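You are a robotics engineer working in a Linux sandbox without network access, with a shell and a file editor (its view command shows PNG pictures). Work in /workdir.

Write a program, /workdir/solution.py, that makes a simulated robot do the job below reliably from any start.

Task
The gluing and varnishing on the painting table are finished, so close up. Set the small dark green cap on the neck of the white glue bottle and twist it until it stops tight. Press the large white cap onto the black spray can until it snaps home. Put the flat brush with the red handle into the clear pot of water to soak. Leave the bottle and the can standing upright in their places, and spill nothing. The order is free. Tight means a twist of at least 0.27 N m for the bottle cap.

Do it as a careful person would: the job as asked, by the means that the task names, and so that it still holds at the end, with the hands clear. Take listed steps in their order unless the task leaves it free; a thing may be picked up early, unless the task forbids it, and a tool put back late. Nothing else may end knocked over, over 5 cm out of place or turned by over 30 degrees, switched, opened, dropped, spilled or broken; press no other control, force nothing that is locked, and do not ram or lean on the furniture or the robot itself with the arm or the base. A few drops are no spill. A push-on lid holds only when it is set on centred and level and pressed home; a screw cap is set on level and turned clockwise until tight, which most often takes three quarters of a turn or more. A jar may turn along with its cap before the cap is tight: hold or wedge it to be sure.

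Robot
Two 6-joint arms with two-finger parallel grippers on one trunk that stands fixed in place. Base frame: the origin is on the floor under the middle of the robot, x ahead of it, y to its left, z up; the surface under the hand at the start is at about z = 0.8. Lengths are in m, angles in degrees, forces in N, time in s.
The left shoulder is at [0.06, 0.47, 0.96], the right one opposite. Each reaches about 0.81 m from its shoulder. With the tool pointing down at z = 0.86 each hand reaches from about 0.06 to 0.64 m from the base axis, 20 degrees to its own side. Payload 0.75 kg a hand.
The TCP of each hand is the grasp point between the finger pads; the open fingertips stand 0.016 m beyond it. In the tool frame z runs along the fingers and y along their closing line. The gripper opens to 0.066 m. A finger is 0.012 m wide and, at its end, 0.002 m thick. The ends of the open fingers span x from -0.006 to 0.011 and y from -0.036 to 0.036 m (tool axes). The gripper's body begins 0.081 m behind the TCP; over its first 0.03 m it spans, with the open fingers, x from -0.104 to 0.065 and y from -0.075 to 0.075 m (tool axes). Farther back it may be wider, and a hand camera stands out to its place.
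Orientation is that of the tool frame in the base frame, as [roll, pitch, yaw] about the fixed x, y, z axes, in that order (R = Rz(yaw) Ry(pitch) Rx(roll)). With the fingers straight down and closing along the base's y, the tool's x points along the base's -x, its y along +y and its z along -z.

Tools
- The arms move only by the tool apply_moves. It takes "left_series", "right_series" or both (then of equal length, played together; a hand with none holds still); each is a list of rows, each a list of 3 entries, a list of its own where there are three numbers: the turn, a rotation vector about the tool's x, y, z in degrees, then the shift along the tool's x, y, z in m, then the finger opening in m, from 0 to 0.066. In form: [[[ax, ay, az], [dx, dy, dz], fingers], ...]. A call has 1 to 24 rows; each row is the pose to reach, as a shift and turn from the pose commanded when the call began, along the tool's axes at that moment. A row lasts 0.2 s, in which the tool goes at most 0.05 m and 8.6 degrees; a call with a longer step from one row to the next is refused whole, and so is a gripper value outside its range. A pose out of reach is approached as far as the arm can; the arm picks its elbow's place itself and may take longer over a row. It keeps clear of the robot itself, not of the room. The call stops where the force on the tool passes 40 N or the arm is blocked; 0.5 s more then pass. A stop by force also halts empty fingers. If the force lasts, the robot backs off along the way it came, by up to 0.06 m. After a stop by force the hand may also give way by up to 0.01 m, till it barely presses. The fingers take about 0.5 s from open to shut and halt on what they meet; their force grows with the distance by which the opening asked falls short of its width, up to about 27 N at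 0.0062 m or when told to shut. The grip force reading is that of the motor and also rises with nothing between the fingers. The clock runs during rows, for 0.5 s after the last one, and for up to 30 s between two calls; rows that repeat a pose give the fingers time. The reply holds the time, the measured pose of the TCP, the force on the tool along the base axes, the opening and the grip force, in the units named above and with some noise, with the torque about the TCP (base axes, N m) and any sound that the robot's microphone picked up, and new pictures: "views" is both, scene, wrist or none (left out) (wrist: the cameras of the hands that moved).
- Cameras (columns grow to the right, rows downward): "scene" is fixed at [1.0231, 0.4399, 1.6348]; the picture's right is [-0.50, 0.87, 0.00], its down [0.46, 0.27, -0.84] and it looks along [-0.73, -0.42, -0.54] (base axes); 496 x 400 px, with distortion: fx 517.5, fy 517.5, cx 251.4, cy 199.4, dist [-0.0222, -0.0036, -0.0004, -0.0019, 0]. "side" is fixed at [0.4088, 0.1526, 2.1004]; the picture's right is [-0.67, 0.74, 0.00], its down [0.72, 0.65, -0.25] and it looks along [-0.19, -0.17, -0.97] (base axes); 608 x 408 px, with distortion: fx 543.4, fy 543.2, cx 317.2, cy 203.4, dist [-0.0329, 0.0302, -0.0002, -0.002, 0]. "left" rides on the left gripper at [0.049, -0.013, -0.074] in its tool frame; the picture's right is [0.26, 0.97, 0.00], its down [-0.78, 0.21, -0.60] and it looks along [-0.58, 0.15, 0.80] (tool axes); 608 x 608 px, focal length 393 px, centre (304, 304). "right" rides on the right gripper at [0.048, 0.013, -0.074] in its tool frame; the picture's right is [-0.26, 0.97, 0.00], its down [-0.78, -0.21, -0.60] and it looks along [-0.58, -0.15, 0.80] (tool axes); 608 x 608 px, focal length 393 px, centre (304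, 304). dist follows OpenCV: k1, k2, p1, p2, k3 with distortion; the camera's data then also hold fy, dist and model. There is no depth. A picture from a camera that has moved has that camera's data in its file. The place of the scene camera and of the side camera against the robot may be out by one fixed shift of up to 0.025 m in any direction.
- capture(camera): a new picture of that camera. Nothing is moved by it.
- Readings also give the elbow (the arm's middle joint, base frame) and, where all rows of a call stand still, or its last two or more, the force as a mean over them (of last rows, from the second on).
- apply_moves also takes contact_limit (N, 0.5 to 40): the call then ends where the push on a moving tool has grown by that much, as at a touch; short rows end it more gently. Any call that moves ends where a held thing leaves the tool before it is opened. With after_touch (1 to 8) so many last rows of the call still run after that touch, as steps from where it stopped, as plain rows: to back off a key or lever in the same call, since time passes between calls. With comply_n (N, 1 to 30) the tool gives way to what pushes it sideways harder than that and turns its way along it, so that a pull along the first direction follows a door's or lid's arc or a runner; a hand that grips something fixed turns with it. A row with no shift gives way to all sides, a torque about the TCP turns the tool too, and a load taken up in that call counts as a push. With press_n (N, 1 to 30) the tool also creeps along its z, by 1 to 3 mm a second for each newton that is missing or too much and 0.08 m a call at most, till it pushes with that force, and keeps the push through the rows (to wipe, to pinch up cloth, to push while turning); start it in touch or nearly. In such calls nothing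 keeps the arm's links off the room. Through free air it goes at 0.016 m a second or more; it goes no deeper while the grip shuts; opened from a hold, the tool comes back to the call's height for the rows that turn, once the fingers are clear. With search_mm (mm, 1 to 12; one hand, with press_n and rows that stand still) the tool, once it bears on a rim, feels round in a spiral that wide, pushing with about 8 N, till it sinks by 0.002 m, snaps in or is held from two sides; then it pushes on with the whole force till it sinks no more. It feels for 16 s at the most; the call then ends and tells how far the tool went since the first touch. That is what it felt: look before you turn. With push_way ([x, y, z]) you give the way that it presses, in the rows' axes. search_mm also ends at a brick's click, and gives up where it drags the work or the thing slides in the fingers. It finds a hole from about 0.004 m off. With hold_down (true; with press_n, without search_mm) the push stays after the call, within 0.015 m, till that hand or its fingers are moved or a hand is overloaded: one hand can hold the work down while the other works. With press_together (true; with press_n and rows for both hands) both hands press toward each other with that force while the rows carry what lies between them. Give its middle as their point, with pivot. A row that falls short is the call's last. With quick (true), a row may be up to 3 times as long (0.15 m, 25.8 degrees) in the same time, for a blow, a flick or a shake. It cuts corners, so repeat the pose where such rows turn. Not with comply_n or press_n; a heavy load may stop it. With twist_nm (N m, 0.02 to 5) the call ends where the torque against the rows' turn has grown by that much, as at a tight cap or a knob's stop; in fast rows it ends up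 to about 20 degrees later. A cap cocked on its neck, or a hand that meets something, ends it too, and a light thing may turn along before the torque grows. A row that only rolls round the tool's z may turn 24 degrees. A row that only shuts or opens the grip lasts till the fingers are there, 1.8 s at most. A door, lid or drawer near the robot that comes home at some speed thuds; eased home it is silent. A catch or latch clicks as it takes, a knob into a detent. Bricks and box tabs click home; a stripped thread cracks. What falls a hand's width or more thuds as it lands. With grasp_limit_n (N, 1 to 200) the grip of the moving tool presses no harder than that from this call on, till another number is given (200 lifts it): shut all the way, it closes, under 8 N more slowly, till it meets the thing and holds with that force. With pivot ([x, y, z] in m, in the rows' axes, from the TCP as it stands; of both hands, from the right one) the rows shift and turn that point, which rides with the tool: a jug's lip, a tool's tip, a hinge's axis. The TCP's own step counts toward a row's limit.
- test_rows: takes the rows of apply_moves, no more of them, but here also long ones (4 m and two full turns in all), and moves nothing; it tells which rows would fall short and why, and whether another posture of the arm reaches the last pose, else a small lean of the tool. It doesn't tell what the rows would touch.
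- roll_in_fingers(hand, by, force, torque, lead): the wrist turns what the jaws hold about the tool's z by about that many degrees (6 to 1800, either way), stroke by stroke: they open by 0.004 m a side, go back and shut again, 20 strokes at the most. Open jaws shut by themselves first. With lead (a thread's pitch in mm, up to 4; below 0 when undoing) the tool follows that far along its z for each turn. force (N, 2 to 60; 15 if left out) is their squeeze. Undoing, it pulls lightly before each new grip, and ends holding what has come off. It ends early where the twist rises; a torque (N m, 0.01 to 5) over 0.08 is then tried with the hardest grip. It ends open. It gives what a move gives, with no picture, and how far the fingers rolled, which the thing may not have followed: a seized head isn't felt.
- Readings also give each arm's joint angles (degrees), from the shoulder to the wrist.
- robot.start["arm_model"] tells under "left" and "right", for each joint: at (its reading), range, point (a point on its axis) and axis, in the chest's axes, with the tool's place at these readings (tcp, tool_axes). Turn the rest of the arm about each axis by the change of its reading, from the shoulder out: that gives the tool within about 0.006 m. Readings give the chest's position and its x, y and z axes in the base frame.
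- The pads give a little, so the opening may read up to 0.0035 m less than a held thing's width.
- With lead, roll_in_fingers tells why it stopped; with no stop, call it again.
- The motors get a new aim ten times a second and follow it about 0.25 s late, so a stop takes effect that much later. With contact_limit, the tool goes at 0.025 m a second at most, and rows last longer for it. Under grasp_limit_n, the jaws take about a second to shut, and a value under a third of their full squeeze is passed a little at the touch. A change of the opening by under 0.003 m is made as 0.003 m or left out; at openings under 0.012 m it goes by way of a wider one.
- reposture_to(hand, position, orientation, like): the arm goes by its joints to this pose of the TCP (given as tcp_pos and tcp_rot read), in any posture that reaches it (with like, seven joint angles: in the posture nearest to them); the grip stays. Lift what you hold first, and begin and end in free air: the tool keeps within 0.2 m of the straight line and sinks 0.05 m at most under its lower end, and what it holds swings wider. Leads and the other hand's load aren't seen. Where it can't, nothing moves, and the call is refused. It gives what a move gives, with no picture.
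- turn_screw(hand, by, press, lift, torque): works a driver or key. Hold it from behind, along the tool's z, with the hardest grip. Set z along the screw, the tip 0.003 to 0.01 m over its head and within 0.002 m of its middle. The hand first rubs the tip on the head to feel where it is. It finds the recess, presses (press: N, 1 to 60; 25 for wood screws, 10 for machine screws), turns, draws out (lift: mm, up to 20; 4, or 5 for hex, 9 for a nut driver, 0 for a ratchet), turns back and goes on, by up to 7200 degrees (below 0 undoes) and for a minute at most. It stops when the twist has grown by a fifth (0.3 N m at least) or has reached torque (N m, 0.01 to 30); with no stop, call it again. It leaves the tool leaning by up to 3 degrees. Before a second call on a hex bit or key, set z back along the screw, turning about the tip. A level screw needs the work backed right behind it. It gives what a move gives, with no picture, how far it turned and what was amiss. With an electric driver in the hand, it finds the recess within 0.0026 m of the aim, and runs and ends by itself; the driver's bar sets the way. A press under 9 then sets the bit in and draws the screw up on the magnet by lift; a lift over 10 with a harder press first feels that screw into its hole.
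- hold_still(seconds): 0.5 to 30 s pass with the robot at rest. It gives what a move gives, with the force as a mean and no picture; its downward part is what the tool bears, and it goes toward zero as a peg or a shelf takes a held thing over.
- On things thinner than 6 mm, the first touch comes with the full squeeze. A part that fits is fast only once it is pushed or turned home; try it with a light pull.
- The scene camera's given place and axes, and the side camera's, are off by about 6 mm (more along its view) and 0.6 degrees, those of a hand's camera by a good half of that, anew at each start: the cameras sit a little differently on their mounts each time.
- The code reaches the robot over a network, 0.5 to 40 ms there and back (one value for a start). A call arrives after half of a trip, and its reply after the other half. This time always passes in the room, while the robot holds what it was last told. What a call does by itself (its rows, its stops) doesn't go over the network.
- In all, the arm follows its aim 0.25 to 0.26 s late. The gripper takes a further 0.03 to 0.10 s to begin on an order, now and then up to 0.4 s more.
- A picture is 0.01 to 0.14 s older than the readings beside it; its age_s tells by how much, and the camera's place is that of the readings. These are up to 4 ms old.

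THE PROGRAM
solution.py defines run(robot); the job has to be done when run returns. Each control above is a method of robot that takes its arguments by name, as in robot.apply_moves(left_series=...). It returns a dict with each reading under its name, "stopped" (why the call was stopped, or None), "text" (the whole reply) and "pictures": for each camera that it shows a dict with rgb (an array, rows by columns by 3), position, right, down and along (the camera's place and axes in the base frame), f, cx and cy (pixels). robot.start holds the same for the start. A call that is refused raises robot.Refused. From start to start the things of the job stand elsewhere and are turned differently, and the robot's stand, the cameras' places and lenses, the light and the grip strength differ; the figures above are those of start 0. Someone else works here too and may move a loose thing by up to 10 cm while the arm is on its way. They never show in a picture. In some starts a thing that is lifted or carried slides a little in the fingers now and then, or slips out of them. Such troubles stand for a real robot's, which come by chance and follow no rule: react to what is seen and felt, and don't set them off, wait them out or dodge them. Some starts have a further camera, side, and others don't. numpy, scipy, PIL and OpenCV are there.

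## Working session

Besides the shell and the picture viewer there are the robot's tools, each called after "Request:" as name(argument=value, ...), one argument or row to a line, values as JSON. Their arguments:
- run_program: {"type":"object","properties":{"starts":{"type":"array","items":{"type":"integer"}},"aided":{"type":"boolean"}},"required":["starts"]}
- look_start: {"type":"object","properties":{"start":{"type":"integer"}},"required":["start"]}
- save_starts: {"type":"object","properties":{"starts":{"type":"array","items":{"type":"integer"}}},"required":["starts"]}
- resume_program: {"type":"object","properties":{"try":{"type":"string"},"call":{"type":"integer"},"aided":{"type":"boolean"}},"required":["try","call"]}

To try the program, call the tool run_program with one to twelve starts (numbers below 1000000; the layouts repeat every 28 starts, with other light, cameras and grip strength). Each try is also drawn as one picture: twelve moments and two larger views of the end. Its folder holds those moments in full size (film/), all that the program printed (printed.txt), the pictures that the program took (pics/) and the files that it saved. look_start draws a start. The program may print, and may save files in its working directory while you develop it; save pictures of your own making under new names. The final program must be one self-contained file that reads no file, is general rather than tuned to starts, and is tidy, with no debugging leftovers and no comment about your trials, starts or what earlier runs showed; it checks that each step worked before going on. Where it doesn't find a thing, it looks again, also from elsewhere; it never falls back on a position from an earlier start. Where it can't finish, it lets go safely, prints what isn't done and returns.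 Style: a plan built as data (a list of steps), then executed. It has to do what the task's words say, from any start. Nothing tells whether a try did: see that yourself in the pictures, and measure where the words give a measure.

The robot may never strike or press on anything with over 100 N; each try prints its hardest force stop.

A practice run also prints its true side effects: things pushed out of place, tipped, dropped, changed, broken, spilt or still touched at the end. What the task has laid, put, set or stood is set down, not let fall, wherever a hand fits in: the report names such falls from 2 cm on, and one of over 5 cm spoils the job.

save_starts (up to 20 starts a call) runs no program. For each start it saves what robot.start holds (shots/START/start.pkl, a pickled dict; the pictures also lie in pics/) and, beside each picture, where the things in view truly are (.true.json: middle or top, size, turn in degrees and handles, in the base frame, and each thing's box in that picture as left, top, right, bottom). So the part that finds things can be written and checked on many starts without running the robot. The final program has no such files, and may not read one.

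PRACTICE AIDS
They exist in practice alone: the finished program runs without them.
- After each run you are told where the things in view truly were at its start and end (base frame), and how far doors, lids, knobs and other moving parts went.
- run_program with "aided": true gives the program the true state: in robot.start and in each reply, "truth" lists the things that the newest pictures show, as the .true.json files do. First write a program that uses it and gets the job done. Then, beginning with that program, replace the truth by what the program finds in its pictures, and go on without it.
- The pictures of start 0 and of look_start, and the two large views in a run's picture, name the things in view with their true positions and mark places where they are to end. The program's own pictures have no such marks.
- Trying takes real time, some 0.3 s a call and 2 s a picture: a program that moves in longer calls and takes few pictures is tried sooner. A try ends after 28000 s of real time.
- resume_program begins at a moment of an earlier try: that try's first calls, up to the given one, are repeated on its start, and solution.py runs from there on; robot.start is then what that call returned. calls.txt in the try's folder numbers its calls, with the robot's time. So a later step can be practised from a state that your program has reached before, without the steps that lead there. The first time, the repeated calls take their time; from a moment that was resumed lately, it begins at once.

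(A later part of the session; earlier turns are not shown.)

```bash
cd /workdir/dev; cat src/7_job.py
```

```text
# ---------------------------------------------------------------- the job

CAN_RIM, CAP_SEAT, CAP_TIGHT = 0.189, 0.148, 0.143  # heights of the caps' lower edges once on
CAP_GRIP = 0.02  # the tool's height over the bottle cap's lower edge
LOWEST_GRIP = 0.15  # with the tool any lower, the fingertips rub on the bottle's shoulder
OFF_CENTRE = 0.006  # so far from the middle, the bottle cap is sure to land on the neck's rim
NECK_SHIFTS = [turn('z', 137.5 * k) @ [0.0007 * k ** 0.5, 0, 0] for k in range(16)]  # a spiral
RIM_SHIFTS = np.array([(0, 0, 0), (2, 0, 0), (0, 2, 0), (0, -2, 0), (-2, 0, 0)]) / 1000
BRUSH_LEANS = (20, 25, 12)
BRUSH_RESTS = [(31, 0.036), (23, 0.016), (15, -0.002)]  # lean and tip's place once it is let go
WRIST_BENT_BACK = [0, 0, 0, 0, -40, 0]
STROKE = 288  # how far the wrist rolls in one go
TIGHT = 0.27  # N m
SPOT_SHIFTS = sorted((np.array([x, y, 0]) * 0.02 for x in range(-13, 8) for y in range(-13, 11)),
                     key=np.linalg.norm)


def from_above(arm, point, tilts=(0,)):
    """Ways for a hand to come down on a point: their costs and tool axes."""
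    outward = bearing(point - arm.shoulder)
    return [(2e-4 * tilt + 4e-5 * abs(angle), pointing(outward + angle, tilt))
            for tilt in tilts for angle in range(-150, 151, 10)]


def brush_grasps(places, tilts):
    """Grasps across the lying brush, in its own frame, with their costs."""
    return [(2e-4 * abs(tilt - 25) + 0.1 * abs(x - places[0]),
             Pose([x, 0, Brush.height / 2], pointing(0, tilt, roll)) @ Pose(-PAD_TIP))
            for x in places for tilt in tilts for roll in (0, 180)]


def leaning_brush(lean, ahead, height):
    """The pose in a pot of a brush that leans back, with its tip so far ahead of the middle."""
    R = turn('y', 90 - lean)
    return Pose([ahead, 0, height] - R @ Brush.TIP, R)


def placing(arm, R, point):
    """The tool pose, with axes close to R, at which the held thing stands level on a point."""
    R = swing(R @ arm.hold.axis, UP) @ R
    return Pose(point - R @ arm.hold.p, R)


def backward(pose):
    """The level direction of the hand's camera side."""
    return unit(np.cross(pose.R[:, 1], -UP))


def best_arm(arms, plan):
    """The arm for which plan(arm) finds the best move, or None."""
    scores = {}
    for arm in arms:
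        with suppress(Trouble):
            scores[arm] = plan(arm).score
    return max(scores, key=scores.get, default=None)


class Job(Scene):
    def __init__(self, robot):
        super().__init__(robot)
        self.can, self.can_cap = self.things['can'], self.things['can cap']
        self.bottle, self.bottle_cap = self.things['bottle'], self.things['bottle cap']
        self.pot, self.brush = self.things['pot'], self.things['brush']
        self.twister = None  # the arm that screws the bottle cap on
        self.is_tight = False

    # Moving a thing to where there is room to work on it

    def is_on_table(self, thing, shift):
        """Whether a thing can be shifted so without coming close to the table's edge."""
        return shift[0] >= min(0, self.table_edge + 0.015 - self.cloud(thing)[:, 0].min())

    def low_way(self, arm, thing, spot):
        """Shifts that take a thing to a spot, just above the table."""
        obstacles, shift = self.obstacles(arm, thing), (spot - thing.pose.p) * [1, 1, 0]
        cloud = thing.pose(thing.shape.points[::3])
        room = min(0.012, 0.8 * obstacles.gaps(cloud).min())
        for height, bend in product((0.012, 0.04), (0, 0.05, -0.05, 0.1, -0.1)):
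            middle = shift / 2 + bend * unit(np.cross(UP, shift))
            way = [height * UP, height * UP + middle, height * UP + shift, shift]
            if (self.is_on_table(thing, np.minimum(middle, shift))
                    and obstacles.gaps(cloud + polyline(way, 0.01)[0][:, None]).min() > room):
                return way
        raise Trouble(f'there is no clear way for the {thing.name}')

    def plan_carry(self, arm, thing, spot):
        """A grasp with which the brush or the bottle can be carried to a spot."""
        if thing is self.brush:
            grasps = [(cost, thing.pose @ grasp)
                      for cost, grasp in brush_grasps((-0.05, 0.015, 0.045), range(-40, 41, 20))]
        else:
            top = thing.pose.p + UP * (thing.shape.height - 0.009)
            grasps = [(cost, Pose(top, R) @ Pose(-PAD_END))
                      for cost, R in from_above(arm, top, (0, 12, 24, 36, 48))]
        way = [0.025 * UP, 0 * UP, *self.low_way(arm, thing, spot)]
        options = [(cost, [grasp.shifted(shift) for shift in way]) for cost, grasp in grasps]
        move = self.obstacles(arm, thing, opening=SMALL_OPENING).choose(options)
        return replace(move, poses=move.poses[:2])

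    def carry(self, arm, thing, spot):
        """Move a thing in short stages, so that it is lifted again if it sinks in the jaws."""
        self.pick_up(arm, thing, lambda: self.plan_carry(arm, thing, spot), SMALL_OPENING, 0.012)
        thing.home = thing.home or thing.pose
        way = self.low_way(arm, thing, spot)[:-1]
        for shift in (way[0], *polyline(way, 0.04)[0], way[-1]):
            arm.reach(thing.pose.shifted(shift) @ arm.hold.inverse(), 0.4, 0.004)
            self.check_hold(arm, self.snap(arm))
        thing.pose = thing.pose.over(spot)
        self.set_down(arm)
        self.confirm(arm, thing)

    def make_room(self, thing, suits, arms):
        """Unless suits(room) holds where a thing is, carry it to the nearest spot where it does."""
        here = thing.pose

        def suits_at(shift, room):
            thing.pose = here.shifted(shift)
            suitable, thing.pose = suits(room), here
            return suitable

        if suits(0.012):
            return
        for room, farthest in ((0.018, 0.15), (0.014, 0.3), (LEAST_ROOM, 0.3)):
            for shift in SPOT_SHIFTS:
                if (np.linalg.norm(shift) <= farthest and self.is_on_table(thing, shift)
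                        and suits_at(shift, room)):
                    if not shift.any():
                        return
                    spot = here.p + shift
                    carrier = best_arm(arms, lambda arm: self.plan_carry(arm, thing, spot))
                    if carrier:
                        self.carry(carrier, thing, spot)
                        if not suits(LEAST_ROOM):
                            raise Trouble(f'the {thing.name} came to stand off its new spot')
                        return
        raise Trouble(f'there is no spot with room to work on the {thing.name}')

    # Both caps

    def offer_cap(self, arm, vessel, height, shift=(0, 0, 0)):
        """Bring the held cap down level to a height on its vessel.

        The shift takes it off centre: toward the hand's camera side, and along the closing line.
        """
        def plan():
            tilt = turn('y', np.degrees(np.arcsin(arm.hold.axis[0])))
            points = [vessel.pose.p + UP * z for z in (vessel.shape.height + 0.015, height)]
            options = [(cost, [placing(arm, R @ tilt, point + R @ shift) for point in points])
                       for cost, R in from_above(arm, vessel.pose.p)]
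            return self.obstacles(arm, vessel).choose(options)

        self.deliver(arm, vessel, plan)

    @staticmethod
    def depth(arm, vessel):
        """The height of the held cap's lower edge on its vessel."""
        return (arm.pose @ arm.hold).p[2] - vessel.pose.p[2]

    def leave_cap(self, arm, vessel, height):
        """Let go of the cap; tell whether it sits well. It is then part of the vessel."""
        cap, place = arm.held, arm.held.pose
        self.let_go(arm, 0.05, UP)
        del self.things[cap.name]
        view = self.unhidden(self.snap(arm), vessel)
        pose, capped = track(cap.shape, vessel.pose, vessel.spread, view, Pose(height * UP))
        _, bare = track(vessel.shape, vessel.pose, vessel.spread, view)
        if capped < min(SURELY_SEEN, bare):
            self.things[cap.name], cap.pose = cap, place
            return False
        vessel.pose = vessel.pose.over(pose.p)
        vessel.shape, cap.on_table = vessel.shape.with_cap(cap.shape, height), False
        return True

    # The spray can

    def take_can_cap(self):
        """The cap is nearly as wide as the jaws, so they sweep onto it from the side."""
        arm, cap = self.nearest_arm(self.can_cap.pose.p), self.can_cap
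        over_can = self.can.pose.p + UP * 0.33
        for tilt in range(0, 61, 10):
            posture = arm.solve(Pose(over_can, pointing(bearing(over_can - arm.shoulder), tilt)))
            if posture is not None and arm.at_ease(posture):
                break

        def plan():
            point, options = cap.pose.p + UP * 0.042, []
            for cost, R in from_above(arm, point, [tilt, tilt + 15, tilt + 30]):
                grasp = Pose(point, R) @ Pose(-PAD_MIDDLE)
                beside = grasp.shifted(0.03 * backward(grasp))
                options.append((cost, [beside.shifted(0.04 * UP), beside, grasp]))
            return self.obstacles(arm, cap, opening=FULLY_OPEN).choose(options)

        self.pick_up(arm, cap, plan, FULLY_OPEN)

    def push_home(self, arm):
        """Press the held cap and tell whether it snapped. If not, it ends lifted off the can."""
        def has_snapped():
            return 'snap' in arm.reports

        arm.reports = ''
        arm.press_until(lambda: has_snapped() or self.depth(arm, self.can) < CAN_RIM - 0.007,
                        range(2, 15, 2))
        arm.press(1, 5)
        if has_snapped():
            return True
        arm.reach(arm.pose.shifted(0.015 * UP), 0.3, 0.005)
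        if has_snapped():  # it went home as the push eased, so the can hangs on it
            arm.lower_to_touch()
            return True
        arm.reach(arm.pose.shifted(0.045 * UP), 0.4, 0.005)
        return False

    def press_can_cap(self):
        """Press the cap until it snaps. If it rides on the rim, try again just beside."""
        arm = self.bearer(self.can_cap)
        creep = 0.0005 + 0.009 * arm.hold.axis[0] ** 2  # a leaning hand slips forward as it presses
        for shift in RIM_SHIFTS + [creep, 0, 0]:
            self.offer_cap(arm, self.can, CAN_RIM + 0.008, shift)
            if self.push_home(arm):
                break
        else:
            raise Trouble('the can cap did not snap home')
        if not self.leave_cap(arm, self.can, CAN_RIM):
            raise Trouble('the can cap did not stay on')

    # The brush

    def plan_dip(self, arm, hold, leans=BRUSH_LEANS, step=5):
        """The brush goes in at the pot's middle and ends leaning away from the hand."""
        pot, options = self.pot, []
        for angle, lean in product(range(-150, 151, step), leans):
            frame = Pose(pot.pose.p, turn('z', bearing(arm.shoulder - pot.pose.p) + angle))
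            stances = (leaning_brush(lean, 0, pot.shape.height + 0.02),
                       leaning_brush(lean, (lean - 5) / 1000, 0.011))
            options.append((6e-5 * abs(angle) + 1e-3 * abs(lean - leans[0]),
                            [frame @ stance @ hold.inverse() for stance in stances]))
        return self.obstacles(arm, self.brush, opening=SMALL_OPENING).choose(options)

    def dipping_grasps(self, arm):
        """The grasps on the handle with which this arm can dip the brush."""
        options = []
        for cost, grasp in brush_grasps((-0.05, -0.065), range(0, 51, 10)):
            with suppress(Trouble):
                room = self.plan_dip(arm, grasp.inverse(), BRUSH_LEANS[:1], 15).room
                options.append((cost + max(AMPLE_ROOM - room, 0), grasp))
        return options

    def lay_brush_flat(self):
        """If the brush stands on its narrow side, pinch it aslant so that it tips over."""
        brush, opening = self.brush, 0.036
        if not isinstance(brush.shape, BrushOnEdge):
            return

        def plan(arm):
            grasps = [(cost, brush.pose @ Pose(0.015 * UP, turn('x', slant)) @ grasp)
                      for cost, grasp in brush_grasps((0.045, 0.02, 0.07), range(-40, 41, 20))
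                      for slant in (35, -35)]
            options = [(cost, [grasp @ Pose([0, 0, -0.03]), grasp]) for cost, grasp in grasps]
            return self.obstacles(arm, brush, opening=opening).choose(options)

        arm = best_arm(self.arms, plan) or self.nearest_arm(brush.pose.p)
        self.close_on(arm, brush, lambda: plan(arm), opening)
        arm.jaws(opening)
        arm.reach(arm.pose @ Pose([0, 0, -0.04]), 0.3, 0.005)
        self.search([brush])
        if isinstance(brush.shape, BrushOnEdge):
            raise Trouble('the brush does not lie flat')

    def take_brush(self):
        brush, grasps = self.brush, {arm: self.dipping_grasps(arm) for arm in self.arms}

        def plan(arm, room=LEAST_ROOM):
            options = [(cost, [(brush.pose @ grasp).shifted(0.025 * UP), brush.pose @ grasp])
                       for cost, grasp in grasps[arm]]
            return self.obstacles(arm, brush, opening=SMALL_OPENING).choose(options, least=room)

        def taker(room=LEAST_ROOM):
            return best_arm(self.arms, lambda arm: plan(arm, room))

        self.make_room(brush, taker, self.arms)
        arm = taker() or self.nearest_arm(brush.pose.p)
        self.park(self.partner(arm))
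        self.pick_up(arm, brush, lambda: plan(arm), SMALL_OPENING, 0.04)

    def dip_brush(self):
        arm, brush = self.bearer(self.brush), self.brush
        self.deliver(arm, self.pot, lambda: self.plan_dip(arm, arm.hold))
        self.let_go(arm, 0.06)
        frame = Pose(self.pot.pose.p, turn('z', bearing(brush.pose.R[:, 0])))
        view, spread = self.snap(arm), np.array([0.003, 0.003, 0.002, 2, 2, 12])
        brush.pose, support = best_fit(
            track(brush.shape, frame, spread, view, leaning_brush(lean, ahead, 0.006))
            for lean, ahead in BRUSH_RESTS)
        if support < SEEN or not brush.shape.has_colour([view], brush.pose):
            self.search([brush])
        if brush.pose.p[2] < TABLE + 0.05:
            raise Trouble('the brush does not stand in the pot')
        brush.on_table = False

    # The glue bottle

    def plan_cap_grasp(self, arm):
        point = self.bottle_cap.pose.p + UP * CAP_GRIP
        options = [(cost, [Pose(point + 0.02 * UP, R), Pose(point, R)])
                   for cost, R in from_above(arm, point)]
        return self.obstacles(arm, self.bottle_cap, opening=SMALL_OPENING).choose(options)

    def plan_side_grasp(self, arm, least=LEAST_ROOM):
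        point, options = self.bottle.pose.p + UP * 0.078, []
        for angle in range(-40, 41, 8):
            grasp = Pose(point, pointing(bearing(point - arm.shoulder) + angle, 82))
            grasp = grasp @ Pose(-PAD_MIDDLE + [0, 0, 0.004])
            options.append((1e-4 * abs(angle), [grasp @ Pose([0, 0, -0.06]), grasp]))
        obstacles = self.obstacles(arm, self.bottle, self.bottle_cap, opening=FULLY_OPEN)
        return obstacles.choose(options, WRIST_BENT_BACK, least)

    def plan_screwing(self, arm):
        """Come down on the cap with the wrist wound up and with room for a whole stroke."""
        point = self.bottle.pose.p + UP * (CAP_SEAT + CAP_GRIP)
        R = pointing(bearing(point - arm.shoulder), 0, -STROKE / 2 - 6)
        poses = [Pose(point + 0.025 * UP, R)] + [Pose(point, R @ turn('z', roll))
                                                 for roll in np.linspace(0, STROKE + 12, 4)]
        move = self.obstacles(arm, self.bottle, opening=SMALL_OPENING).choose([(0, poses)])
        return replace(move, poses=poses[:2])

    def bring_bottle(self):
        """Have the bottle stand where one hand can hold it while the other screws the cap on."""
        arm = self.twister = self.nearest_arm(self.bottle.pose.p)

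        def suits(room):
            with suppress(Trouble):
                self.plan_side_grasp(self.partner(arm), room)
                return self.plan_screwing(arm).room > room and (
                    not self.bottle_cap.on_table or self.plan_cap_grasp(arm).room > room)

        self.make_room(self.bottle, suits, [arm])

    def take_bottle_cap(self):
        arm = self.twister
        self.pick_up(arm, self.bottle_cap, lambda: self.plan_cap_grasp(arm), SMALL_OPENING)

    def seat_bottle_cap(self, arm):
        """Feel the neck's height off centre, then try round the middle till the cap sinks in."""
        def sinks_below(depth):
            return arm.press_until(lambda: self.depth(arm, self.bottle) < depth, (2, 3, 4))

        self.offer_cap(arm, self.bottle, self.bottle.shape.height + 0.004, [0, OFF_CENTRE, 0])
        centred = arm.pose @ Pose([0, -OFF_CENTRE, 0])
        sinks_below(0)
        rim = self.depth(arm, self.bottle)
        centred.p[2] = arm.pose.p[2] + 0.005
        for shift in NECK_SHIFTS:
            arm.reach(centred.over(arm.pose.p).shifted(0.002 * UP), 0.3)
            arm.reach(centred.shifted(shift), 0.3, 0.0007)
            if sinks_below(rim - 0.0045):
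                return arm.press(1, 5)
        raise Trouble('the bottle cap did not slip over the neck')

    def set_bottle_cap(self):
        """Set the cap on the neck. If it comes to sit cocked, take it off and set it on anew."""
        arm, cap = self.twister, self.bottle_cap
        for _ in range(3):
            self.seat_bottle_cap(arm)
            grasp = arm.pose.shifted(-0.003 * UP)
            if self.leave_cap(arm, self.bottle, CAP_SEAT):
                return
            arm.reach(grasp, 0.3, 0.001)
            arm.jaws(0.0)
            if arm.width < 2 * cap.shape.radius - 0.004:
                raise Trouble('the bottle cap fell off the neck')
            self.lift(arm, cap, 0.03)
        raise Trouble('the bottle cap does not sit level')

    def hold_bottle(self):
        arm = self.partner(self.twister)
        self.close_on(arm, self.bottle, lambda: self.plan_side_grasp(arm), FULLY_OPEN)

    def screw_bottle_cap(self):
        """Turn the cap stroke by stroke until it is tight. The pads slip, sparing the thread."""
        arm, twists = self.twister, []
        self.close_on(arm, self.bottle, lambda: self.plan_screwing(arm), SMALL_OPENING)
        wound_up = Pose(UP * (TABLE + CAP_SEAT + CAP_GRIP - 0.003), arm.pose.R).over(arm.pose.p)
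        for _ in range(5):
            for _ in range(8):
                arm.press(5, 4, arm.clockwise(STROKE / 8))
                if self.partner(arm).is_empty():
                    raise Trouble('the bottle gave way while its cap was turned')
                twists.append(arm.moment[2])
                friction = min(np.median(twists), 0.15)
                if twists[-1] - friction > TIGHT + 0.05 and arm.pose.p[2] > TABLE + LOWEST_GRIP:
                    arm.press(5, 3, arm.clockwise(12))
                    self.bottle.shape = SHAPES['bottle'].with_cap(SHAPES['bottle cap'], CAP_TIGHT)
                    self.is_tight = True
                    return
            arm.jaws(SMALL_OPENING)
            arm.roll(-STROKE)
            arm.reach(wound_up, 0.3, 0.001)
            arm.jaws(0.0)
        raise Trouble('the bottle cap did not get tight')

    def release_bottle(self):
        self.let_go(self.twister)
        self.let_go(self.partner(self.twister), 0.07)
        self.confirm(self.twister, self.bottle)

    def return_bottle(self):
        if self.bottle.home and has_moved(self.bottle.home, self.bottle.pose, 0.015):
            if not (self.is_tight or self.bottle_cap.on_table):
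                raise Trouble('the bottle cannot be carried by a loose cap')
            self.carry(self.twister, self.bottle, self.bottle.home.p)
```

```bash
cd /workdir/dev; cat src/1_geometry.py src/3_vision.py src/8_plan.py
```

```text
"""Close up the painting table: cap the spray can and the glue bottle, and put the brush to soak.

The hand cameras survey the table, which also calibrates both arms. Each thing is then found by
fitting its outline to the pictures, and looked at again from close by before it is touched.
Lengths are in metres, angles in degrees, forces in newtons.
"""
from contextlib import suppress
from copy import copy
from dataclasses import dataclass, replace
from functools import cache
from itertools import combinations, cycle, islice, product

import cv2
import numpy as np
from scipy.spatial import cKDTree
from scipy.spatial.transform import Rotation

TABLE = 0.8
UP = np.array([0.0, 0.0, 1.0])


class Trouble(Exception):
    """A step did not work."""


# ---------------------------------------------------------------- geometry

def unit(v):
    return v / np.maximum(np.linalg.norm(v, axis=-1, keepdims=True), 1e-12)


def turn(axis, degrees):
    """Rotation matrices about the x, y or z axis."""
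    angle = np.radians(degrees)
    k = 'xyz'.index(axis)
    i, j = (k + 1) % 3, (k + 2) % 3
    R = np.zeros(np.shape(angle) + (3, 3))
    R[..., k, k] = 1
    R[..., i, i] = R[..., j, j] = np.cos(angle)
    R[..., j, i], R[..., i, j] = np.sin(angle), -np.sin(angle)
    return R


def from_rotvec(v):
    return Rotation.from_rotvec(v, degrees=True).as_matrix()


def to_rotvec(R):
    return Rotation.from_matrix(R).as_rotvec(degrees=True)


def swing(a, b):
    """The least rotation that takes direction a to direction b."""
    return Rotation.align_vectors([b], [a])[0].as_matrix()


def angle_between(a, b):
    return np.degrees(np.arccos(np.clip(unit(a) @ unit(b), -1, 1)))


def bearing(v):
    return np.degrees(np.arctan2(v[1], v[0]))


def pointing(heading, tilt=0.0, roll=0.0):
    """Tool axes: fingers down, leant by tilt toward heading, then rolled about themselves."""
    return turn('z', heading) @ turn('y', 180 - tilt) @ turn('z', roll)


class Pose:
    """A place p with axes R; both may have a leading batch axis."""

    def __init__(self, p=(0, 0, 0), R=np.eye(3)):
        self.p, self.R = np.array(p, float), np.array(R, float)

    @property
    def axis(self):
        return self.R[..., 2]

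    def __call__(self, points):
        """Take an array of points from this frame into its parent."""
        return np.asarray(points) @ self.R.swapaxes(-1, -2) + self.p[..., None, :]

    def __matmul__(self, other):
        return Pose(self.p + self.R @ other.p, self.R @ other.R)

    def inverse(self):
        return Pose(-self.R.T @ self.p, self.R.T)

    def shifted(self, shift):
        return Pose(self.p + shift, self.R)

    def over(self, point):
        """The same pose, shifted level until it is straight over or under a point."""
        return self.shifted((point - self.p) * [1, 1, 0])

    def nudged(self, six):
        """Shift and turn along the pose's own axes."""
        return self @ Pose(six[:3], from_rotvec(six[3:]))

    def offset_to(self, other):
        """The shift and turn, along the pose's own axes, that lead to another pose."""
        step = self.inverse() @ other
        return np.r_[step.p, to_rotvec(step.R)]


def jacobian(function, x, step=1e-3):
    value = function(x)
    return value, np.stack([(function(x + d) - value) / step for d in np.eye(len(x)) * step], -1)


def robust_step(x, residual, slope, scale, noise):
    """One Gauss-Newton step that ignores residuals far over scale; x has a unit normal prior."""
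    weight = 1 / (1 + (residual / scale) ** 2) ** 2 / noise ** 2
    normal = slope.T @ (slope * weight[:, None]) + np.eye(len(x))
    return x - np.linalg.solve(normal, slope.T @ (weight * residual) + x)


def block(near, far, spacing=0.009):
    """Points on a solid between two rectangles, each given as (x0, x1, y0, y1, z)."""
    near, far = np.array(near), np.array(far)
    span = np.maximum(near[[1, 3]] - near[[0, 2]], far[[1, 3]] - far[[0, 2]])
    counts = np.ceil(np.abs(np.r_[span, far[4] - near[4]]) / spacing).astype(int) + 1
    grid = np.stack(np.meshgrid(*[np.linspace(0, 1, n) for n in counts]), -1).reshape(-1, 3)
    u, v, w = grid[((grid == 0) | (grid == 1)).any(1)].T
    x0, x1, y0, y1, z = (near + w[:, None] * (far - near)).T
    return np.c_[x0 + u * (x1 - x0), y0 + v * (y1 - y0), z]


# ---------------------------------------------------------------- pictures

class View:
    """A picture from a hand camera, placed by the arm's calibration."""

    def __init__(self, arm, picture):
        self.arm, self.opening = arm, arm.width
        self.rgb = picture['rgb']
        self.image = cv2.GaussianBlur(self.rgb.astype(np.float32), (0, 0), 0.8)
        self.focal, self.centre = picture['f'], np.array([picture['cx'], picture['cy']]) - 0.5
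        tool = camera_pose(picture) @ arm.camera_as_read.inverse()
        self.reading = arm.sharpen(arm.reading, tool)
        self.free = np.ones(self.rgb.shape[:2], np.uint8)  # pixels that the hand does not cover

    @property
    def tool(self):
        return self.arm.frames(self.reading + self.arm.offsets)[0]

    @property
    def pose(self):
        return self.tool @ self.arm.camera

    def project(self, points, frame=Pose()):
        """Pixels of points that are given in a frame."""
        local = (self.pose.inverse() @ frame)(points)
        return local[..., :2] / np.maximum(local[..., 2:], 0.01) * self.focal + self.centre

    def rays(self, pixels):
        """Unit directions through pixels, in the camera's axes."""
        return unit(np.c_[(pixels - self.centre) / self.focal, np.ones(len(pixels))])

    def cover(self, points, frame):
        """Rule out the part of the picture that a convex body hides."""
        points = points[(self.pose.inverse() @ frame)(points)[:, 2] > 0.005]
        if len(points):
            hull = cv2.convexHull(self.project(points, frame).clip(-5000, 5000).astype(np.int32))
            cv2.fillConvexPoly(self.free, hull, 0)
            cv2.polylines(self.free, [hull], True, 0, 8)

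    def cover_fingers(self, opening=None):
        self.free = np.ones_like(self.free)
        for finger in both_fingers(FINGER[FINGER[:, 2] > -0.06], opening or self.opening):
            self.cover(finger, self.tool)

    def look_up(self, image, pixels):
        """An image's values at pixels; 0 beyond its border."""
        column, row = np.moveaxis(np.rint(pixels).astype(int), -1, 0)
        rows, columns = image.shape[:2]
        inside = (column > 2) & (row > 2) & (column < columns - 3) & (row < rows - 3)
        return (image[row * inside, column * inside].T * inside.T).T

    def grain(self):
        """The direction of the edges round each pixel, as doubled angles."""
        field = edge_directions(self.image, 4) * self.free
        real, imaginary = (cv2.GaussianBlur(part, (0, 0), 3) for part in (field.real, field.imag))
        return real + 1j * imaginary

    def trace(self, outline, pose):
        """The points of an outline that are in sight, with their pixels and normals."""
        points, tangents = outline((pose.inverse() @ self.pose).p)
        pixels = self.project(points, pose)
        normals = unit(self.project(points + 1e-4 * tangents, pose) - pixels)[:, ::-1] * [1, -1]
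        seen = self.look_up(self.free, pixels) > 0
        return points[seen], pixels[seen], normals[seen]

    def edges(self, pixels, normals, reach):
        """Distance along each normal to the best edge within reach, and that edge's contrast.

        Only edges that run square to the normal count.
        """
        steps = np.arange(-reach - 2, reach + 3)
        lines = pixels[:, None] + normals[:, None] * steps[:, None]
        sideways = normals[:, None, ::-1] * [1, -1]
        profiles = np.array([cv2.remap(self.image, (lines + k * sideways).astype(np.float32), None,
                                       cv2.INTER_LINEAR, borderMode=cv2.BORDER_REPLICATE)
                             for k in (-1.5, 0, 1.5)])
        slope = np.linalg.norm((profiles[:, :, 2:] - profiles[:, :, :-2]).mean(0), axis=2)
        skew = np.linalg.norm(profiles[2] - profiles[0], axis=2)[:, 2:-2] / 1.5
        before, here, after = slope[:, :-2], slope[:, 1:-1], slope[:, 2:]
        peaks = ((here >= before) & (here >= after) & (skew < 0.45 * here)) * here
        peaks = peaks * self.look_up(self.free, lines[:, 2:-2])
        best = np.argmax(np.sqrt(peaks) * np.exp(-0.5 * (steps[2:-2] / reach) ** 2), axis=1)
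        a, b, c, contrast = (v[np.arange(len(best)), best] for v in (before, here, after, peaks))
        return best - reach + (c - a) / np.maximum(4 * b - 2 * a - 2 * c, 1e-6), contrast


def edge_directions(image, faint):
    """Each pixel's edge normal as a doubled angle; edges that are much over faint count in full."""
    root = np.sqrt(image)
    slope = cv2.Sobel(root, -1, 1, 0) + 1j * cv2.Sobel(root, -1, 0, 1)
    return (slope ** 2).sum(2) / ((np.abs(slope) ** 2).sum(2) + faint)


def fit_outline(outline, place, x, views, reaches, fewest=50):
    """Move a model until its outline lies on the edges in the views.

    outline(eye) gives points and tangents in the model's frame; place(x) gives the model's pose
    for x, in standard deviations. Returns the pose and the share of the outline that has an edge.
    With under the fewest points in sight, the missing ones count as without an edge.
    """
    pose, support = place(x), 0.0
    for reach in reaches:
        nearby = [place(x + d) for d in np.eye(len(x)) * 1e-3]
        gaps, slopes, hits = [], [], []
        for view in views:
            points, pixels, normals = view.trace(outline, pose)
            if len(points) < 8:
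                continue
            gap, contrast = view.edges(pixels, normals, reach)
            slope = np.stack([((view.project(points, other) - pixels) * normals).sum(1) / 1e-3
                              for other in nearby], 1)
            gaps.append(gap[contrast > 4])
            slopes.append(slope[contrast > 4])
            distance = np.linalg.norm(pose(points) - view.pose.p, axis=1)
            tolerance = np.maximum(1.2, 4e-4 * view.focal / distance)
            hits.extend((contrast > 4) & (np.abs(gap) < tolerance))
        if not hits:
            return pose, 0.0
        gaps, slopes, start = np.concatenate(gaps), np.vstack(slopes), x
        for scale in (1.0, 0.6, 0.4):
            x = robust_step(x, slopes @ (x - start) - gaps, slopes, scale * reach, 1 + reach / 3)
        pose, support = place(x), np.sum(hits) / max(len(hits), fewest)
    return pose, support


def polyline(corners, spacing):
    """Points and tangents along a chain of corners."""
    pieces = []
    for a, b in zip(corners, corners[1:]):
        count = int(np.linalg.norm(b - a) / spacing) + 1
        share = (np.arange(count)[:, None] + 0.5) / count
        pieces.append(np.c_[a + share * (b - a), np.tile(unit(b - a), (count, 1))])
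    pieces = np.vstack(pieces)
    return pieces[:, :3], pieces[:, 3:]


# ---------------------------------------------------------------- the plan

@dataclass
class Task:
    goal: str
    things: list  # whose places have to be known
    steps: list
    after: str = ''  # a goal that has to be reached first


SURVEYED, CAP_SET = 'survey the table', 'set the green cap on the glue bottle'
PLAN = [
    Task(SURVEYED, [], [Job.survey]),
    Task('press the white cap onto the spray can', ['can', 'can cap'],
         [Job.take_can_cap, Job.press_can_cap], after=SURVEYED),
    Task('put the brush into the pot', ['pot', 'brush'],
         [Job.park, Job.lay_brush_flat, Job.take_brush, Job.dip_brush], after=SURVEYED),
    Task(CAP_SET, ['bottle', 'bottle cap'],
         [Job.park, Job.bring_bottle, Job.take_bottle_cap, Job.set_bottle_cap], after=SURVEYED),
    Task('twist the green cap tight', ['bottle'],
         [Job.park, Job.hold_bottle, Job.screw_bottle_cap, Job.release_bottle], after=CAP_SET),
    Task('put the glue bottle back in its place', ['bottle'],
         [Job.park, Job.return_bottle], after=SURVEYED),
    Task('take the hands clear', [], [Job.park]),
]
ATTEMPTS = 6


def carry_out(job, task):
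    """Run a task's steps. After any trouble: empty the hands, look afresh and begin again."""
    things = [job.things[name] for name in task.things]
    for attempt in range(ATTEMPTS):
        try:
            if things and (attempt or not all(thing.pose for thing in things)):
                job.search(things)
            for step in task.steps:
                step(job)
            return True
        except Exception as trouble:
            print(f'Trouble while trying to {task.goal}: {trouble}.')
        try:
            job.make_safe()
        except Exception as trouble:
            print(f'Trouble while backing off: {trouble}.')
    return False


def run(robot):
    job, undone = Job(robot), []
    for task in PLAN:
        if task.after in undone or not carry_out(job, task):
            undone.append(task.goal)
    print('Not done: ' + '; '.join(undone) + '.' if undone else 'The painting table is closed up.')
```

```bash
cd /workdir/dev; cat src/2_arm.py; cat full.py ed.py
```

```text
# ---------------------------------------------------------------- the arms

UPPER_ARM, ELBOW_OFFSET, FOREARM, HAND_LENGTH = 0.3, 0.06, 0.3, 0.1997
LINK_RADIUS = 0.035
JOINT_LOW = np.array([-170, -98, 8, -165, -98, -165])
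JOINT_HIGH = np.array([170, 65, 172, 165, 120, 165])
FRICTION_BAND = np.array([0.04, 0.85, 0.2, 0.08, 0.2, 0.06])  # how far a joint trails its command
JOINT_LEVERS = np.radians([0.6, 0.6, 0.5, 0.2, 0.25, 0.12])  # the hand's travel for each degree
WRIST_TO_TOOL = turn('y', 90)
STRAIGHT_WRIST = 12  # within this bend of the wrist, rows cannot steer the arm
FULLY_OPEN = 0.066
PLATFORM_EDGE, PLATFORM_TOP = 0.195, 0.825
LEAST_ROOM, AMPLE_ROOM, SAFE_ROOM = 0.007, 0.025, 0.05

# The hand in its tool frame: finger rail, motor, the two cameras and the wrist.
HAND_BODY = np.vstack([block((*face, z0), (*face, z1), 0.012) for face, z0, z1 in [
    ((-0.017, 0.021, -0.076, 0.076), -0.097, -0.073),
    ((-0.040, 0.018, -0.020, 0.020), -0.135, -0.097),
    ((-0.115, -0.060, -0.023, 0.023), -0.140, -0.095),
    ((0.042, 0.063, -0.027, 0.027), -0.093, -0.070),
    ((-0.022, 0.022, -0.022, 0.022), -0.200, -0.135)]])
# One finger, with its pad in the plane y = 0.
FINGER_BASE = (-0.021, 0.021, 0.0, 0.032)
FINGER = np.vstack([block((*FINGER_BASE, -0.05), (-0.003, 0.007, 0.0, 0.002, 0.016)),
                    block((*FINGER_BASE, -0.073), (*FINGER_BASE, -0.05), 0.012)])
FINGER_OUTLINE = np.array([[13.7, 15.45, -15.2], [7.4, 2.1, 16.0], [7.4, 0.07, 16.0],
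                           [-2.3, -0.04, 15.85], [-17.15, 4.05, -25.2]]) / 1000
PAD_MIDDLE, PAD_END, PAD_TIP = np.array([[0.0025, 0.0, z] for z in (0.0, 0.009, 0.0115)])


def both_fingers(points, opening):
    """Points of one finger, placed on both sides of the jaws."""
    one = points + [0, opening / 2, 0]
    return [one, one * [1, -1, 1]]


class Arm:
    """One arm. Its joint angles q are the true ones: the readings plus the calibrated offsets."""

    def __init__(self, robot, name):
        self.robot, self.name = robot, name
        self.side = 1 if name == 'left' else -1
        self.shoulder = np.array([0.06, 0.47 * self.side, 0.96])
        self.offsets = np.zeros(6)
        self.opening = FULLY_OPEN
        self.reports = ''  # the words of its replies
        self.held = self.hold = None  # the thing in the jaws and its pose in the tool frame
        self.read(robot.start)
        self.command = self.reading
        self.slack = np.zeros(6)  # where each command stands within its joint's friction band
        self.camera_as_read = self.frames(self.reading)[0].inverse() @ camera_pose(
            robot.start['pictures'][name])
        self.camera = self.camera_as_read

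    # Kinematics

    def frames(self, q):
        """The tool's pose, the elbow and the wrist centre at these joint angles."""
        q = np.moveaxis(np.asarray(q, float), -1, 0)
        waist = turn('z', -self.side * q[0])
        elbow = self.shoulder + waist @ turn('y', q[1]) @ [ELBOW_OFFSET, 0, UPPER_ARM]
        forearm = waist @ turn('y', q[1] + q[2] - 90)
        wrist = elbow + FOREARM * forearm[..., 0]
        R = (forearm @ turn('x', -self.side * q[3]) @ turn('y', q[4])
             @ turn('x', -self.side * q[5]) @ WRIST_TO_TOOL)
        return Pose(wrist + HAND_LENGTH * R[..., 2], R), elbow, wrist

    def solve(self, pose, near=None):
        """Joint angles for a pose, with the wrist bent the way that is nearer to near, or None."""
        near = [0, 0, 0, 0, 90, 0] if near is None else near
        x, y, z = pose.p - HAND_LENGTH * pose.axis - self.shoulder
        upper, kink = np.hypot(UPPER_ARM, ELBOW_OFFSET), np.arctan2(ELBOW_OFFSET, UPPER_ARM)
        cosine = (x * x + y * y + z * z - upper ** 2 - FOREARM ** 2) / (2 * upper * FOREARM)
        if abs(cosine) > 0.97:
            return None
        bend = np.arccos(cosine)
        lean = np.arctan2(np.hypot(x, y), z) - np.arctan2(
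            FOREARM * np.sin(bend), upper + FOREARM * cosine)
        waist, shoulder, elbow = np.degrees([np.arctan2(y, x), lean - kink, bend + kink])
        M = (turn('z', waist) @ turn('y', shoulder + elbow - 90)).T @ pose.R @ WRIST_TO_TOOL.T
        choices = [np.r_[waist, shoulder, elbow, np.degrees([
            np.arctan2(s * M[1, 0], -s * M[2, 0]), s * np.arccos(np.clip(M[0, 0], -1, 1)),
            np.arctan2(s * M[0, 1], s * M[0, 2])])] for s in (1, -1)]
        choices = np.array(choices) * [-self.side, 1, 1, -self.side, 1, -self.side]
        q = min(choices, key=lambda q: np.abs(q - near)[3:5].sum())
        return q if np.all(q >= JOINT_LOW) and np.all(q <= JOINT_HIGH) else None

    def sharpen(self, q, pose):
        """Refine coarse joint readings with the finer reading of the tool's pose."""
        weight = np.array([2e4, 2e4, 2e4, 30, 30, 30])
        error, slope = jacobian(lambda a: weight * pose.offset_to(self.frames(a)[0]), q)
        return q - np.linalg.solve(slope.T @ slope + 30 * np.eye(6), slope.T @ error)

    def line(self, start, goal, spacing=0.01):
        """Joint angles along a straight move from posture start to pose goal, or None."""
        origin = self.frames(start)[0]
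        six = origin.offset_to(goal)
        count = int(max(np.linalg.norm(six[:3]) / spacing, np.linalg.norm(six[3:]) / 3)) + 1
        path = [start]
        for k in range(1, count + 1):
            q = self.solve(origin.nudged(six * k / count), path[-1])
            if q is None or np.abs(q - path[-1]).max() > 25:
                return None
            path.append(q)

    def at_ease(self, q):
        """Whether postures keep away from the joints' limits and from a straight wrist or elbow."""
        return bool(np.all((q > JOINT_LOW + [6, 6, 22, 6, 6, 6]) & (q < JOINT_HIGH - 6))
                    and np.all(np.abs(q[..., 4]) > STRAIGHT_WRIST + 3))

    def stopovers(self, start, goal):
        """Easy postures in front of the robot, round the way between two others and above it."""
        dice, count = np.random.default_rng(0), 250
        share, scale = dice.uniform([-0.3, 0.1], [1.3, 1.8], (count, 2)).T[..., None]
        scatter = dice.normal([0, -12, 2, 0, 8, 0], [8, 9, 10, 15, 15, 25], (count, 6))
        return [q for q in start + share.clip(0, 1) * (goal - start) + scale * scatter
                if self.at_ease(q) and q[1] > -40 and q[2] < 125 and self.frames(q)[0].p[0] > 0.2]

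    def link_points(self, q):
        """Points along the middle of the upper arm and the forearm."""
        _, elbow, wrist = self.frames(q)
        share = np.linspace(0, 1, 12)[:, None]
        elbow, wrist = elbow[..., None, :], wrist[..., None, :]
        return np.concatenate([elbow + share * (end - elbow) for end in (self.shoulder, wrist)], -2)

    # Readings

    def read(self, reply):
        def get(key):
            return np.array(reply[f'{self.name}_{key}'], float)
        R = Rotation.from_euler('xyz', get('tcp_rot'), degrees=True).as_matrix()
        self.reading = self.sharpen(np.delete(get('joint angles'), 2), Pose(get('tcp_pos'), R))
        self.width = float(get('gripper_width'))
        self.force, self.moment = get('wrist_force'), get('moment')

    @property
    def q(self):
        return self.reading + self.offsets

    @property
    def pose(self):
        return self.frames(self.q)[0]

    @property
    def load(self):
        """Points of the held thing in the tool frame."""
        return self.hold(self.held.shape.points) if self.held else np.zeros((0, 3))

    def is_empty(self):
        return self.width < 0.005

    # Motion

    def note(self, reply, command=None):
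        """Take in the reply to a move, and the joint command that it ended on if that is known."""
        lag = lag_before = self.command - self.reading
        self.read(reply)
        self.reports += reply['text']
        if command is not None and not reply['stopped']:
            lag = np.clip(command - self.reading, -3, 3)
        self.command = self.reading + lag
        self.slack = np.clip(self.slack + lag - lag_before, -FRICTION_BAND, FRICTION_BAND)

    def play(self, commands, **options):
        """Send up to 24 joint commands as rows."""
        base = self.frames(self.command)[0]
        steps = [base.offset_to(self.frames(command)[0]) for command in commands]
        rows = [[six[3:].tolist(), six[:3].tolist(), self.opening] for six in steps]
        reply = self.robot.apply_moves(**{f'{self.name}_series': rows}, **options)
        self.note(reply, None if 'press_n' in options else commands[-1])
        if reply['stopped']:
            raise Trouble(reply['stopped'])

    def reposture(self, q):
        """Go to a posture by the joints."""
        command = self.command + q - self.q
        pose = self.frames(command)[0]
        reply = self.robot.reposture_to(
            hand=self.name, position=pose.p.tolist(), like=np.insert(command, 2, 0).tolist(),
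            orientation=Rotation.from_matrix(pose.R).as_euler('xyz', degrees=True).tolist())
        self.note(reply, command)
        if reply['stopped'] or np.abs(self.q - q).max() > 15:
            raise Trouble(f'the {self.name} arm did not get to its new posture')

    def follow(self, path, pace=1.0):
        """Move along a path of postures, easing in and out and leading each joint's friction."""
        path = np.vstack([self.q, path[1:]])
        tool = self.frames(path)[0]
        turned = np.linalg.norm(to_rotvec(tool.R[:-1].swapaxes(1, 2) @ tool.R[1:]), axis=1)
        moved = np.linalg.norm(np.diff(tool.p, axis=0), axis=1)
        swung = np.abs(np.diff(path, axis=0)).max(1)
        rows = np.max([moved / 0.018, turned / 4.2, swung / 5], axis=0) / pace
        rows = np.r_[0, np.cumsum(rows + 1e-9)]
        phase = np.linspace(0, 1, int(rows[-1]) + 2)
        marks = rows[-1] * (phase - 0.6 * np.sin(2 * np.pi * phase) / (2 * np.pi))
        postures = np.stack([np.interp(marks, rows, joint) for joint in path.T], 1)
        aims, slack = [self.q + self.slack], self.slack
        for previous, q in zip(postures, postures[1:]):
            slack = np.clip(slack + 8 * (q - previous), -FRICTION_BAND, FRICTION_BAND)
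            aims.append(q + slack)
        for first in range(0, len(aims) - 1, 24):
            part = np.array(aims[first:first + 25])
            self.play(self.command + part[1:] - part[0])
            if np.linalg.norm(self.frames(part[-1])[0].p - self.pose.p) > 0.045:
                raise Trouble(f'the {self.name} arm fell short')

    def sweep(self, path):
        """Follow a long path, which may lead through postures with a straight wrist."""
        straight = np.abs(path[:, 4]) < STRAIGHT_WRIST
        first = np.r_[straight, True].argmax()
        if first > 1:
            self.follow(path[:first])
        if first < len(path):
            last = first + np.r_[~straight[first:-1], True].argmax()
            self.reposture(path[last])
            if last < len(path) - 1:
                self.sweep(path[last:])

    def slide(self, goal, pace=1.0):
        """Move straight to a pose."""
        path = self.line(self.q, goal)
        if path is None:
            raise Trouble(f'the {self.name} arm cannot make the move')
        self.follow(path, pace)

    def reach(self, goal, pace=1.0, tolerance=0.002):
        """Move straight to a pose through free air and settle there.

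        A hand that hangs low gets further attempts. The big joints stick too much for fine moves,
        so the wrist takes out the last sideways error, with a little roll that works it loose.
        """
        for attempt in range(1, 7):
            self.slide(goal, pace)
            miss = goal.p - self.pose.p
            if np.linalg.norm(miss) < 0.002 or (attempt >= 3 and miss[2] < 0.0035):
                break
        for _ in range(4):
            pose, _, wrist = self.frames(self.q)
            if np.linalg.norm(np.cross(goal.p - pose.p, pose.axis)) < tolerance:
                break
            R = swing(pose.axis, unit(goal.p - wrist)) @ pose.R
            q = self.solve(Pose(wrist + HAND_LENGTH * R[:, 2], R), self.q)
            if q is not None:
                self.follow([self.q, q + [0, 0, 0, 0, 0, 3.5], q])

    def jaws(self, opening):
        self.opening = opening
        self.play([self.command] * 3)

    def clockwise(self, degrees):
        """The change of the joints that turns the tool clockwise about its fingers."""
        return np.array([0, 0, 0, 0, 0, -self.side * degrees])

    def roll(self, degrees):
        for _ in range(2):
            self.play(np.linspace(self.command, self.command + self.clockwise(degrees / 2), 9)[1:])

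    def press(self, force, rows=8, change=0.0):
        """Push straight down, while the joints' commands change by so much."""
        commands = np.linspace(self.command, self.command + change, rows + 1)[1:]
        self.play(commands, press_n=force, push_way=(-self.frames(self.command)[0].R[2]).tolist())

    def press_until(self, done, forces):
        """Push down harder and harder, taking back what the soft joints give way to the side."""
        start = self.pose
        for force in forces:
            q = self.solve(Pose(self.pose.p, start.R).over(start.p), self.q)
            self.press(force, change=0.0 if q is None else q - self.q)
            if done():
                return True
        return False

    def lower_to_touch(self):
        """Go down until the hand or its load bears on something."""
        for _ in range(8):
            height = self.pose.p[2]
            self.press(2, 24)
            if height - self.pose.p[2] < 0.01:
                return


@dataclass
class Move:
    """Poses to pass through, the posture at the first of them, and the room on the way."""
    poses: list
    posture: np.ndarray
    room: float
    score: float = 0.0


class Obstacles:
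    """What an arm has to keep clear of: the things, the other arm and the furniture."""

    def __init__(self, arm, clouds, other, opening, load):
        self.arm, self.ends = arm, np.vstack([*both_fingers(FINGER, opening), load])
        other_hand = other.pose(np.vstack([HAND_BODY, *both_fingers(FINGER, other.width)]))
        self.solids = cKDTree(np.vstack([other_hand, *clouds]), balanced_tree=False)
        self.links = cKDTree(other.link_points(other.q))

    def gaps(self, points, radius=0.0):
        """How far balls round these points are from the nearest obstacle, up to the safe margin."""
        solids, links = (
            tree.query(points, distance_upper_bound=SAFE_ROOM + girth)[0] - girth
            for tree, girth in ((self.solids, radius), (self.links, radius + LINK_RADIUS)))
        return np.minimum(solids, links).clip(None, SAFE_ROOM)

    @staticmethod
    def headroom(points):
        """Each point's distance from the table top and from the robot's platform."""
        beyond = np.maximum(points[..., [0, 2]] - [PLATFORM_EDGE, PLATFORM_TOP], 0)
        return np.minimum(points[..., 2] - TABLE, np.linalg.norm(beyond, axis=-1))

    def clearance(self, path, dip=0.0, stride=1):
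        """The room that arm, hand and load have at each posture of a path.

        The fingers and the load may come closer to the table by dip.
        """
        tool, links = self.arm.frames(path)[0], self.arm.link_points(path)
        body, ends = tool(HAND_BODY[::stride]), tool(self.ends[::stride])
        return np.min([room.min(1) for room in (
            self.gaps(body), self.gaps(ends), self.gaps(links, LINK_RADIUS), self.headroom(body),
            self.headroom(ends) + dip, self.headroom(links) - LINK_RADIUS)], axis=0)

    def rate(self, poses, near, needed):
        """The straight move through poses, if the arm can make it with the needed room."""
        arm = self.arm
        last = arm.solve(poses[-1], near)
        if last is None or not arm.at_ease(last) or self.clearance([last], 0.03, 5) <= needed:
            return None
        path = [arm.solve(poses[0], near)]
        for pose in poses[1:]:
            leg = None if path[-1] is None else arm.line(path[-1], pose, 0.025)
            path.extend([None] if leg is None else leg[1:])
        if path[-1] is None or not arm.at_ease(np.array(path)):
            return None
        reserve = 0.0007 * (min(q[2] for q in path) - 20)  # a stretched arm is clumsy
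        for stride in (7, 1):
            room = min(reserve, self.clearance(path, 0.03, stride).min())
            if room <= needed:
                return None
        return Move(poses, path[0], room)

    def choose(self, options, near=None, least=LEAST_ROOM):
        """Of (cost, poses) pairs, take a cheap one with ample room."""
        best = None
        for cost, poses in sorted(options, key=lambda option: option[0]):
            needed = max(least, best.score + cost) if best else least
            if needed >= AMPLE_ROOM:
                break
            move = self.rate(poses, near, needed)
            if move:
                best = replace(move, score=min(move.room, AMPLE_ROOM) - cost)
        if best is None:
            raise Trouble(f'the {self.arm.name} hand has no room to work')
        return best

    def way_up(self, q, high):
        """Postures straight up from q that lose no room: all if high, else up to the most room."""
        pose, path = self.arm.frames(q)[0], [q]
        for height in np.arange(0.02, 0.25, 0.02):
            q = self.arm.solve(pose.shifted(height * UP), path[-1])
            if q is None or np.abs(q - path[-1]).max() > 15 or abs(q[4]) < STRAIGHT_WRIST + 3:
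                break
            path.append(q)
        room = self.clearance(path).clip(None, 0.04)
        room = room[np.minimum.accumulate(room) > room[0] - 0.003]
        return path[:len(room) if high else room.argmax() + 1]

    def way_across(self, start, goal, wanted):
        """A short path with the wanted room between two postures, by way of stopovers; or None."""
        def span(change):
            return np.linalg.norm(change * JOINT_LEVERS, axis=-1)

        def leg(i, j):
            return np.linspace(stops[i], stops[j], int(lengths[i, j] / 0.015) + 2)

        @cache
        def is_free(i, j):
            path = leg(i, j)
            from_ends = span(path[:, None] - stops[:2])
            needed = np.minimum(wanted, (at_ends + 3 * wanted * from_ends).min(1))
            return all(np.all(self.clearance(path[::k], stride=k) >= needed[::k]) for k in (5, 1))

        stops = np.array([start, goal, *self.arm.stopovers(start, goal)])
        lengths, at_ends = span(stops[:, None] - stops), self.clearance(stops[:2]) - 0.003
        costs = lengths[0, :, None] + lengths + lengths[1] + 0.3 * (lengths > 0)
        detours = np.transpose(np.unravel_index(costs.argsort(None), costs.shape)).tolist()
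        for i, j in islice(((i, j) for i, j in detours if is_free(0, i) and is_free(j, 1)), 100):
            if is_free(i, j):
                return [*leg(0, i), *leg(i, j), *leg(j, 1)]
        return None

    def route(self, goal):
        """A path from the present posture to goal that keeps well clear between its ends."""
        for wanted, high in product((0.035, 0.02, 0.01), (False, True)):
            rise, descent = self.way_up(self.arm.q, high), self.way_up(goal, high)[::-1]
            across = self.way_across(rise[-1], descent[0], wanted)
            if across:
                return np.array([*rise, *across, *descent])
        raise Trouble(f'the {self.arm.name} arm has no clear way')


def camera_pose(picture):
    axes = np.array([picture['right'], picture['down'], picture['along']], float).T
    return Pose(picture['position'], Rotation.from_matrix(axes).as_matrix())


import sys; sys.path.insert(0,'/workdir/dev')
import dbg,robo
def run(robot):
    r=dbg.Proxy(robot); dbg.hook(r); dbg.guard(r,lambda:robo.run(r))
def sub(f,a,b,n=1):
    s=open('/workdir/dev/src/'+f).read(); assert s.count(a)>=1,(f,a); s=s.replace(a,b) if n==0 else s.replace(a,b,n); open('/workdir/dev/src/'+f,'w').write(s)
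def between(f,a,b,new):
    """replace from the start of a up to the start of b"""
    s=open('/workdir/dev/src/'+f).read(); i=s.index(a); j=s.index(b,i+1) if b else len(s); open('/workdir/dev/src/'+f,'w').write(s[:i]+new+s[j:])
```

```bash
cd /workdir/dev; ls -t *.py | head -8; cat $(ls -t t*.py | head -1)
```

```text
t18.py
t25.py
e5.py
e4.py
t23.py
dbg.py
robo.py
t24.py
from rv import *
import sys
def check(J,arm,view,lt,ls):
    shape=arm.held.shape; h=view.tool@arm.hold
    fits=[track(shape, view.tool, SLIP * [k, 1, k, 1, k * give, 1], view, arm.hold) for give in (0.02,1) for k in (1,2.5)]
    pose,sup=max(fits,key=lambda f:f[1]-lt*angle_between(f[0].axis,h.axis)-ls*1e3*np.linalg.norm(f[0].p-h.p))
    if sup>=SEEN: arm.hold=view.tool.inverse()@pose
    return sup
VAR=[(0,0),(.003,.003),(.005,.005)]
for d in sorted(sum([glob.glob('/workdir/runs/'+a+'*') for a in sys.argv[1:]],[])):
    run=d.split('/')[-1]; L=open(d+'/dev.txt').read().split('\n'); ev=[]
    for l in L:
        if 'locate brush 1 True' in l: loc=l
        elif ' jaws ' in l and ' 0.0 ->' in l: jw=int(l.split()[0]); side=l.split()[2]; new=True
        elif 'hold brush' in l: ev.append((int(l.split()[0]),side,new and (jw,loc),l)); new=False
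    J,V=views(run,sorted(glob.glob(d+'/ck_*.pkl'))[1],only={e[0] for e in ev}|{int(e[2][1].split()[0]) for e in ev if e[2]})
    log={l['n']:l for l in pickle.load(open(d+'/log.pkl','rb'))}
    b=J.things['brush']; b.shape=SHAPES['brush']
    for n,side,first,l in ev:
        a=getattr(J,side)
        if first:
            jw,loc=first; v=V[int(loc.split()[0])]; p=eval(re.search(r' p (\[.*?\])',loc)[1]); y=v.truth['small brush']['yaw']
            pose,_=best_fit(track(b.shape,Pose(p,turn('z',y+k)),b.spread/3,v) for k in (0,180))
            a.read(log[jw]); a.held=b; H=[a.pose.inverse()@pose]*len(VAR); H0=H[0]
        t=V[n].truth.get('small brush'); o=[]; done={}
        for i,var in enumerate(VAR):
            a.hold=H[i]; s=check(J,a,V[n],*var); H[i]=a.hold
            o.append(angle_between((V[n].tool@a.hold).axis,UP)-t['tilt'] if t else np.nan)
        print(run,n,t and t['tilt'],'%.1f'%(angle_between((V[n].tool@H0).axis,UP)-t['tilt']) if t else 'nan',*['%.1f'%x for x in o],flush=True)
```

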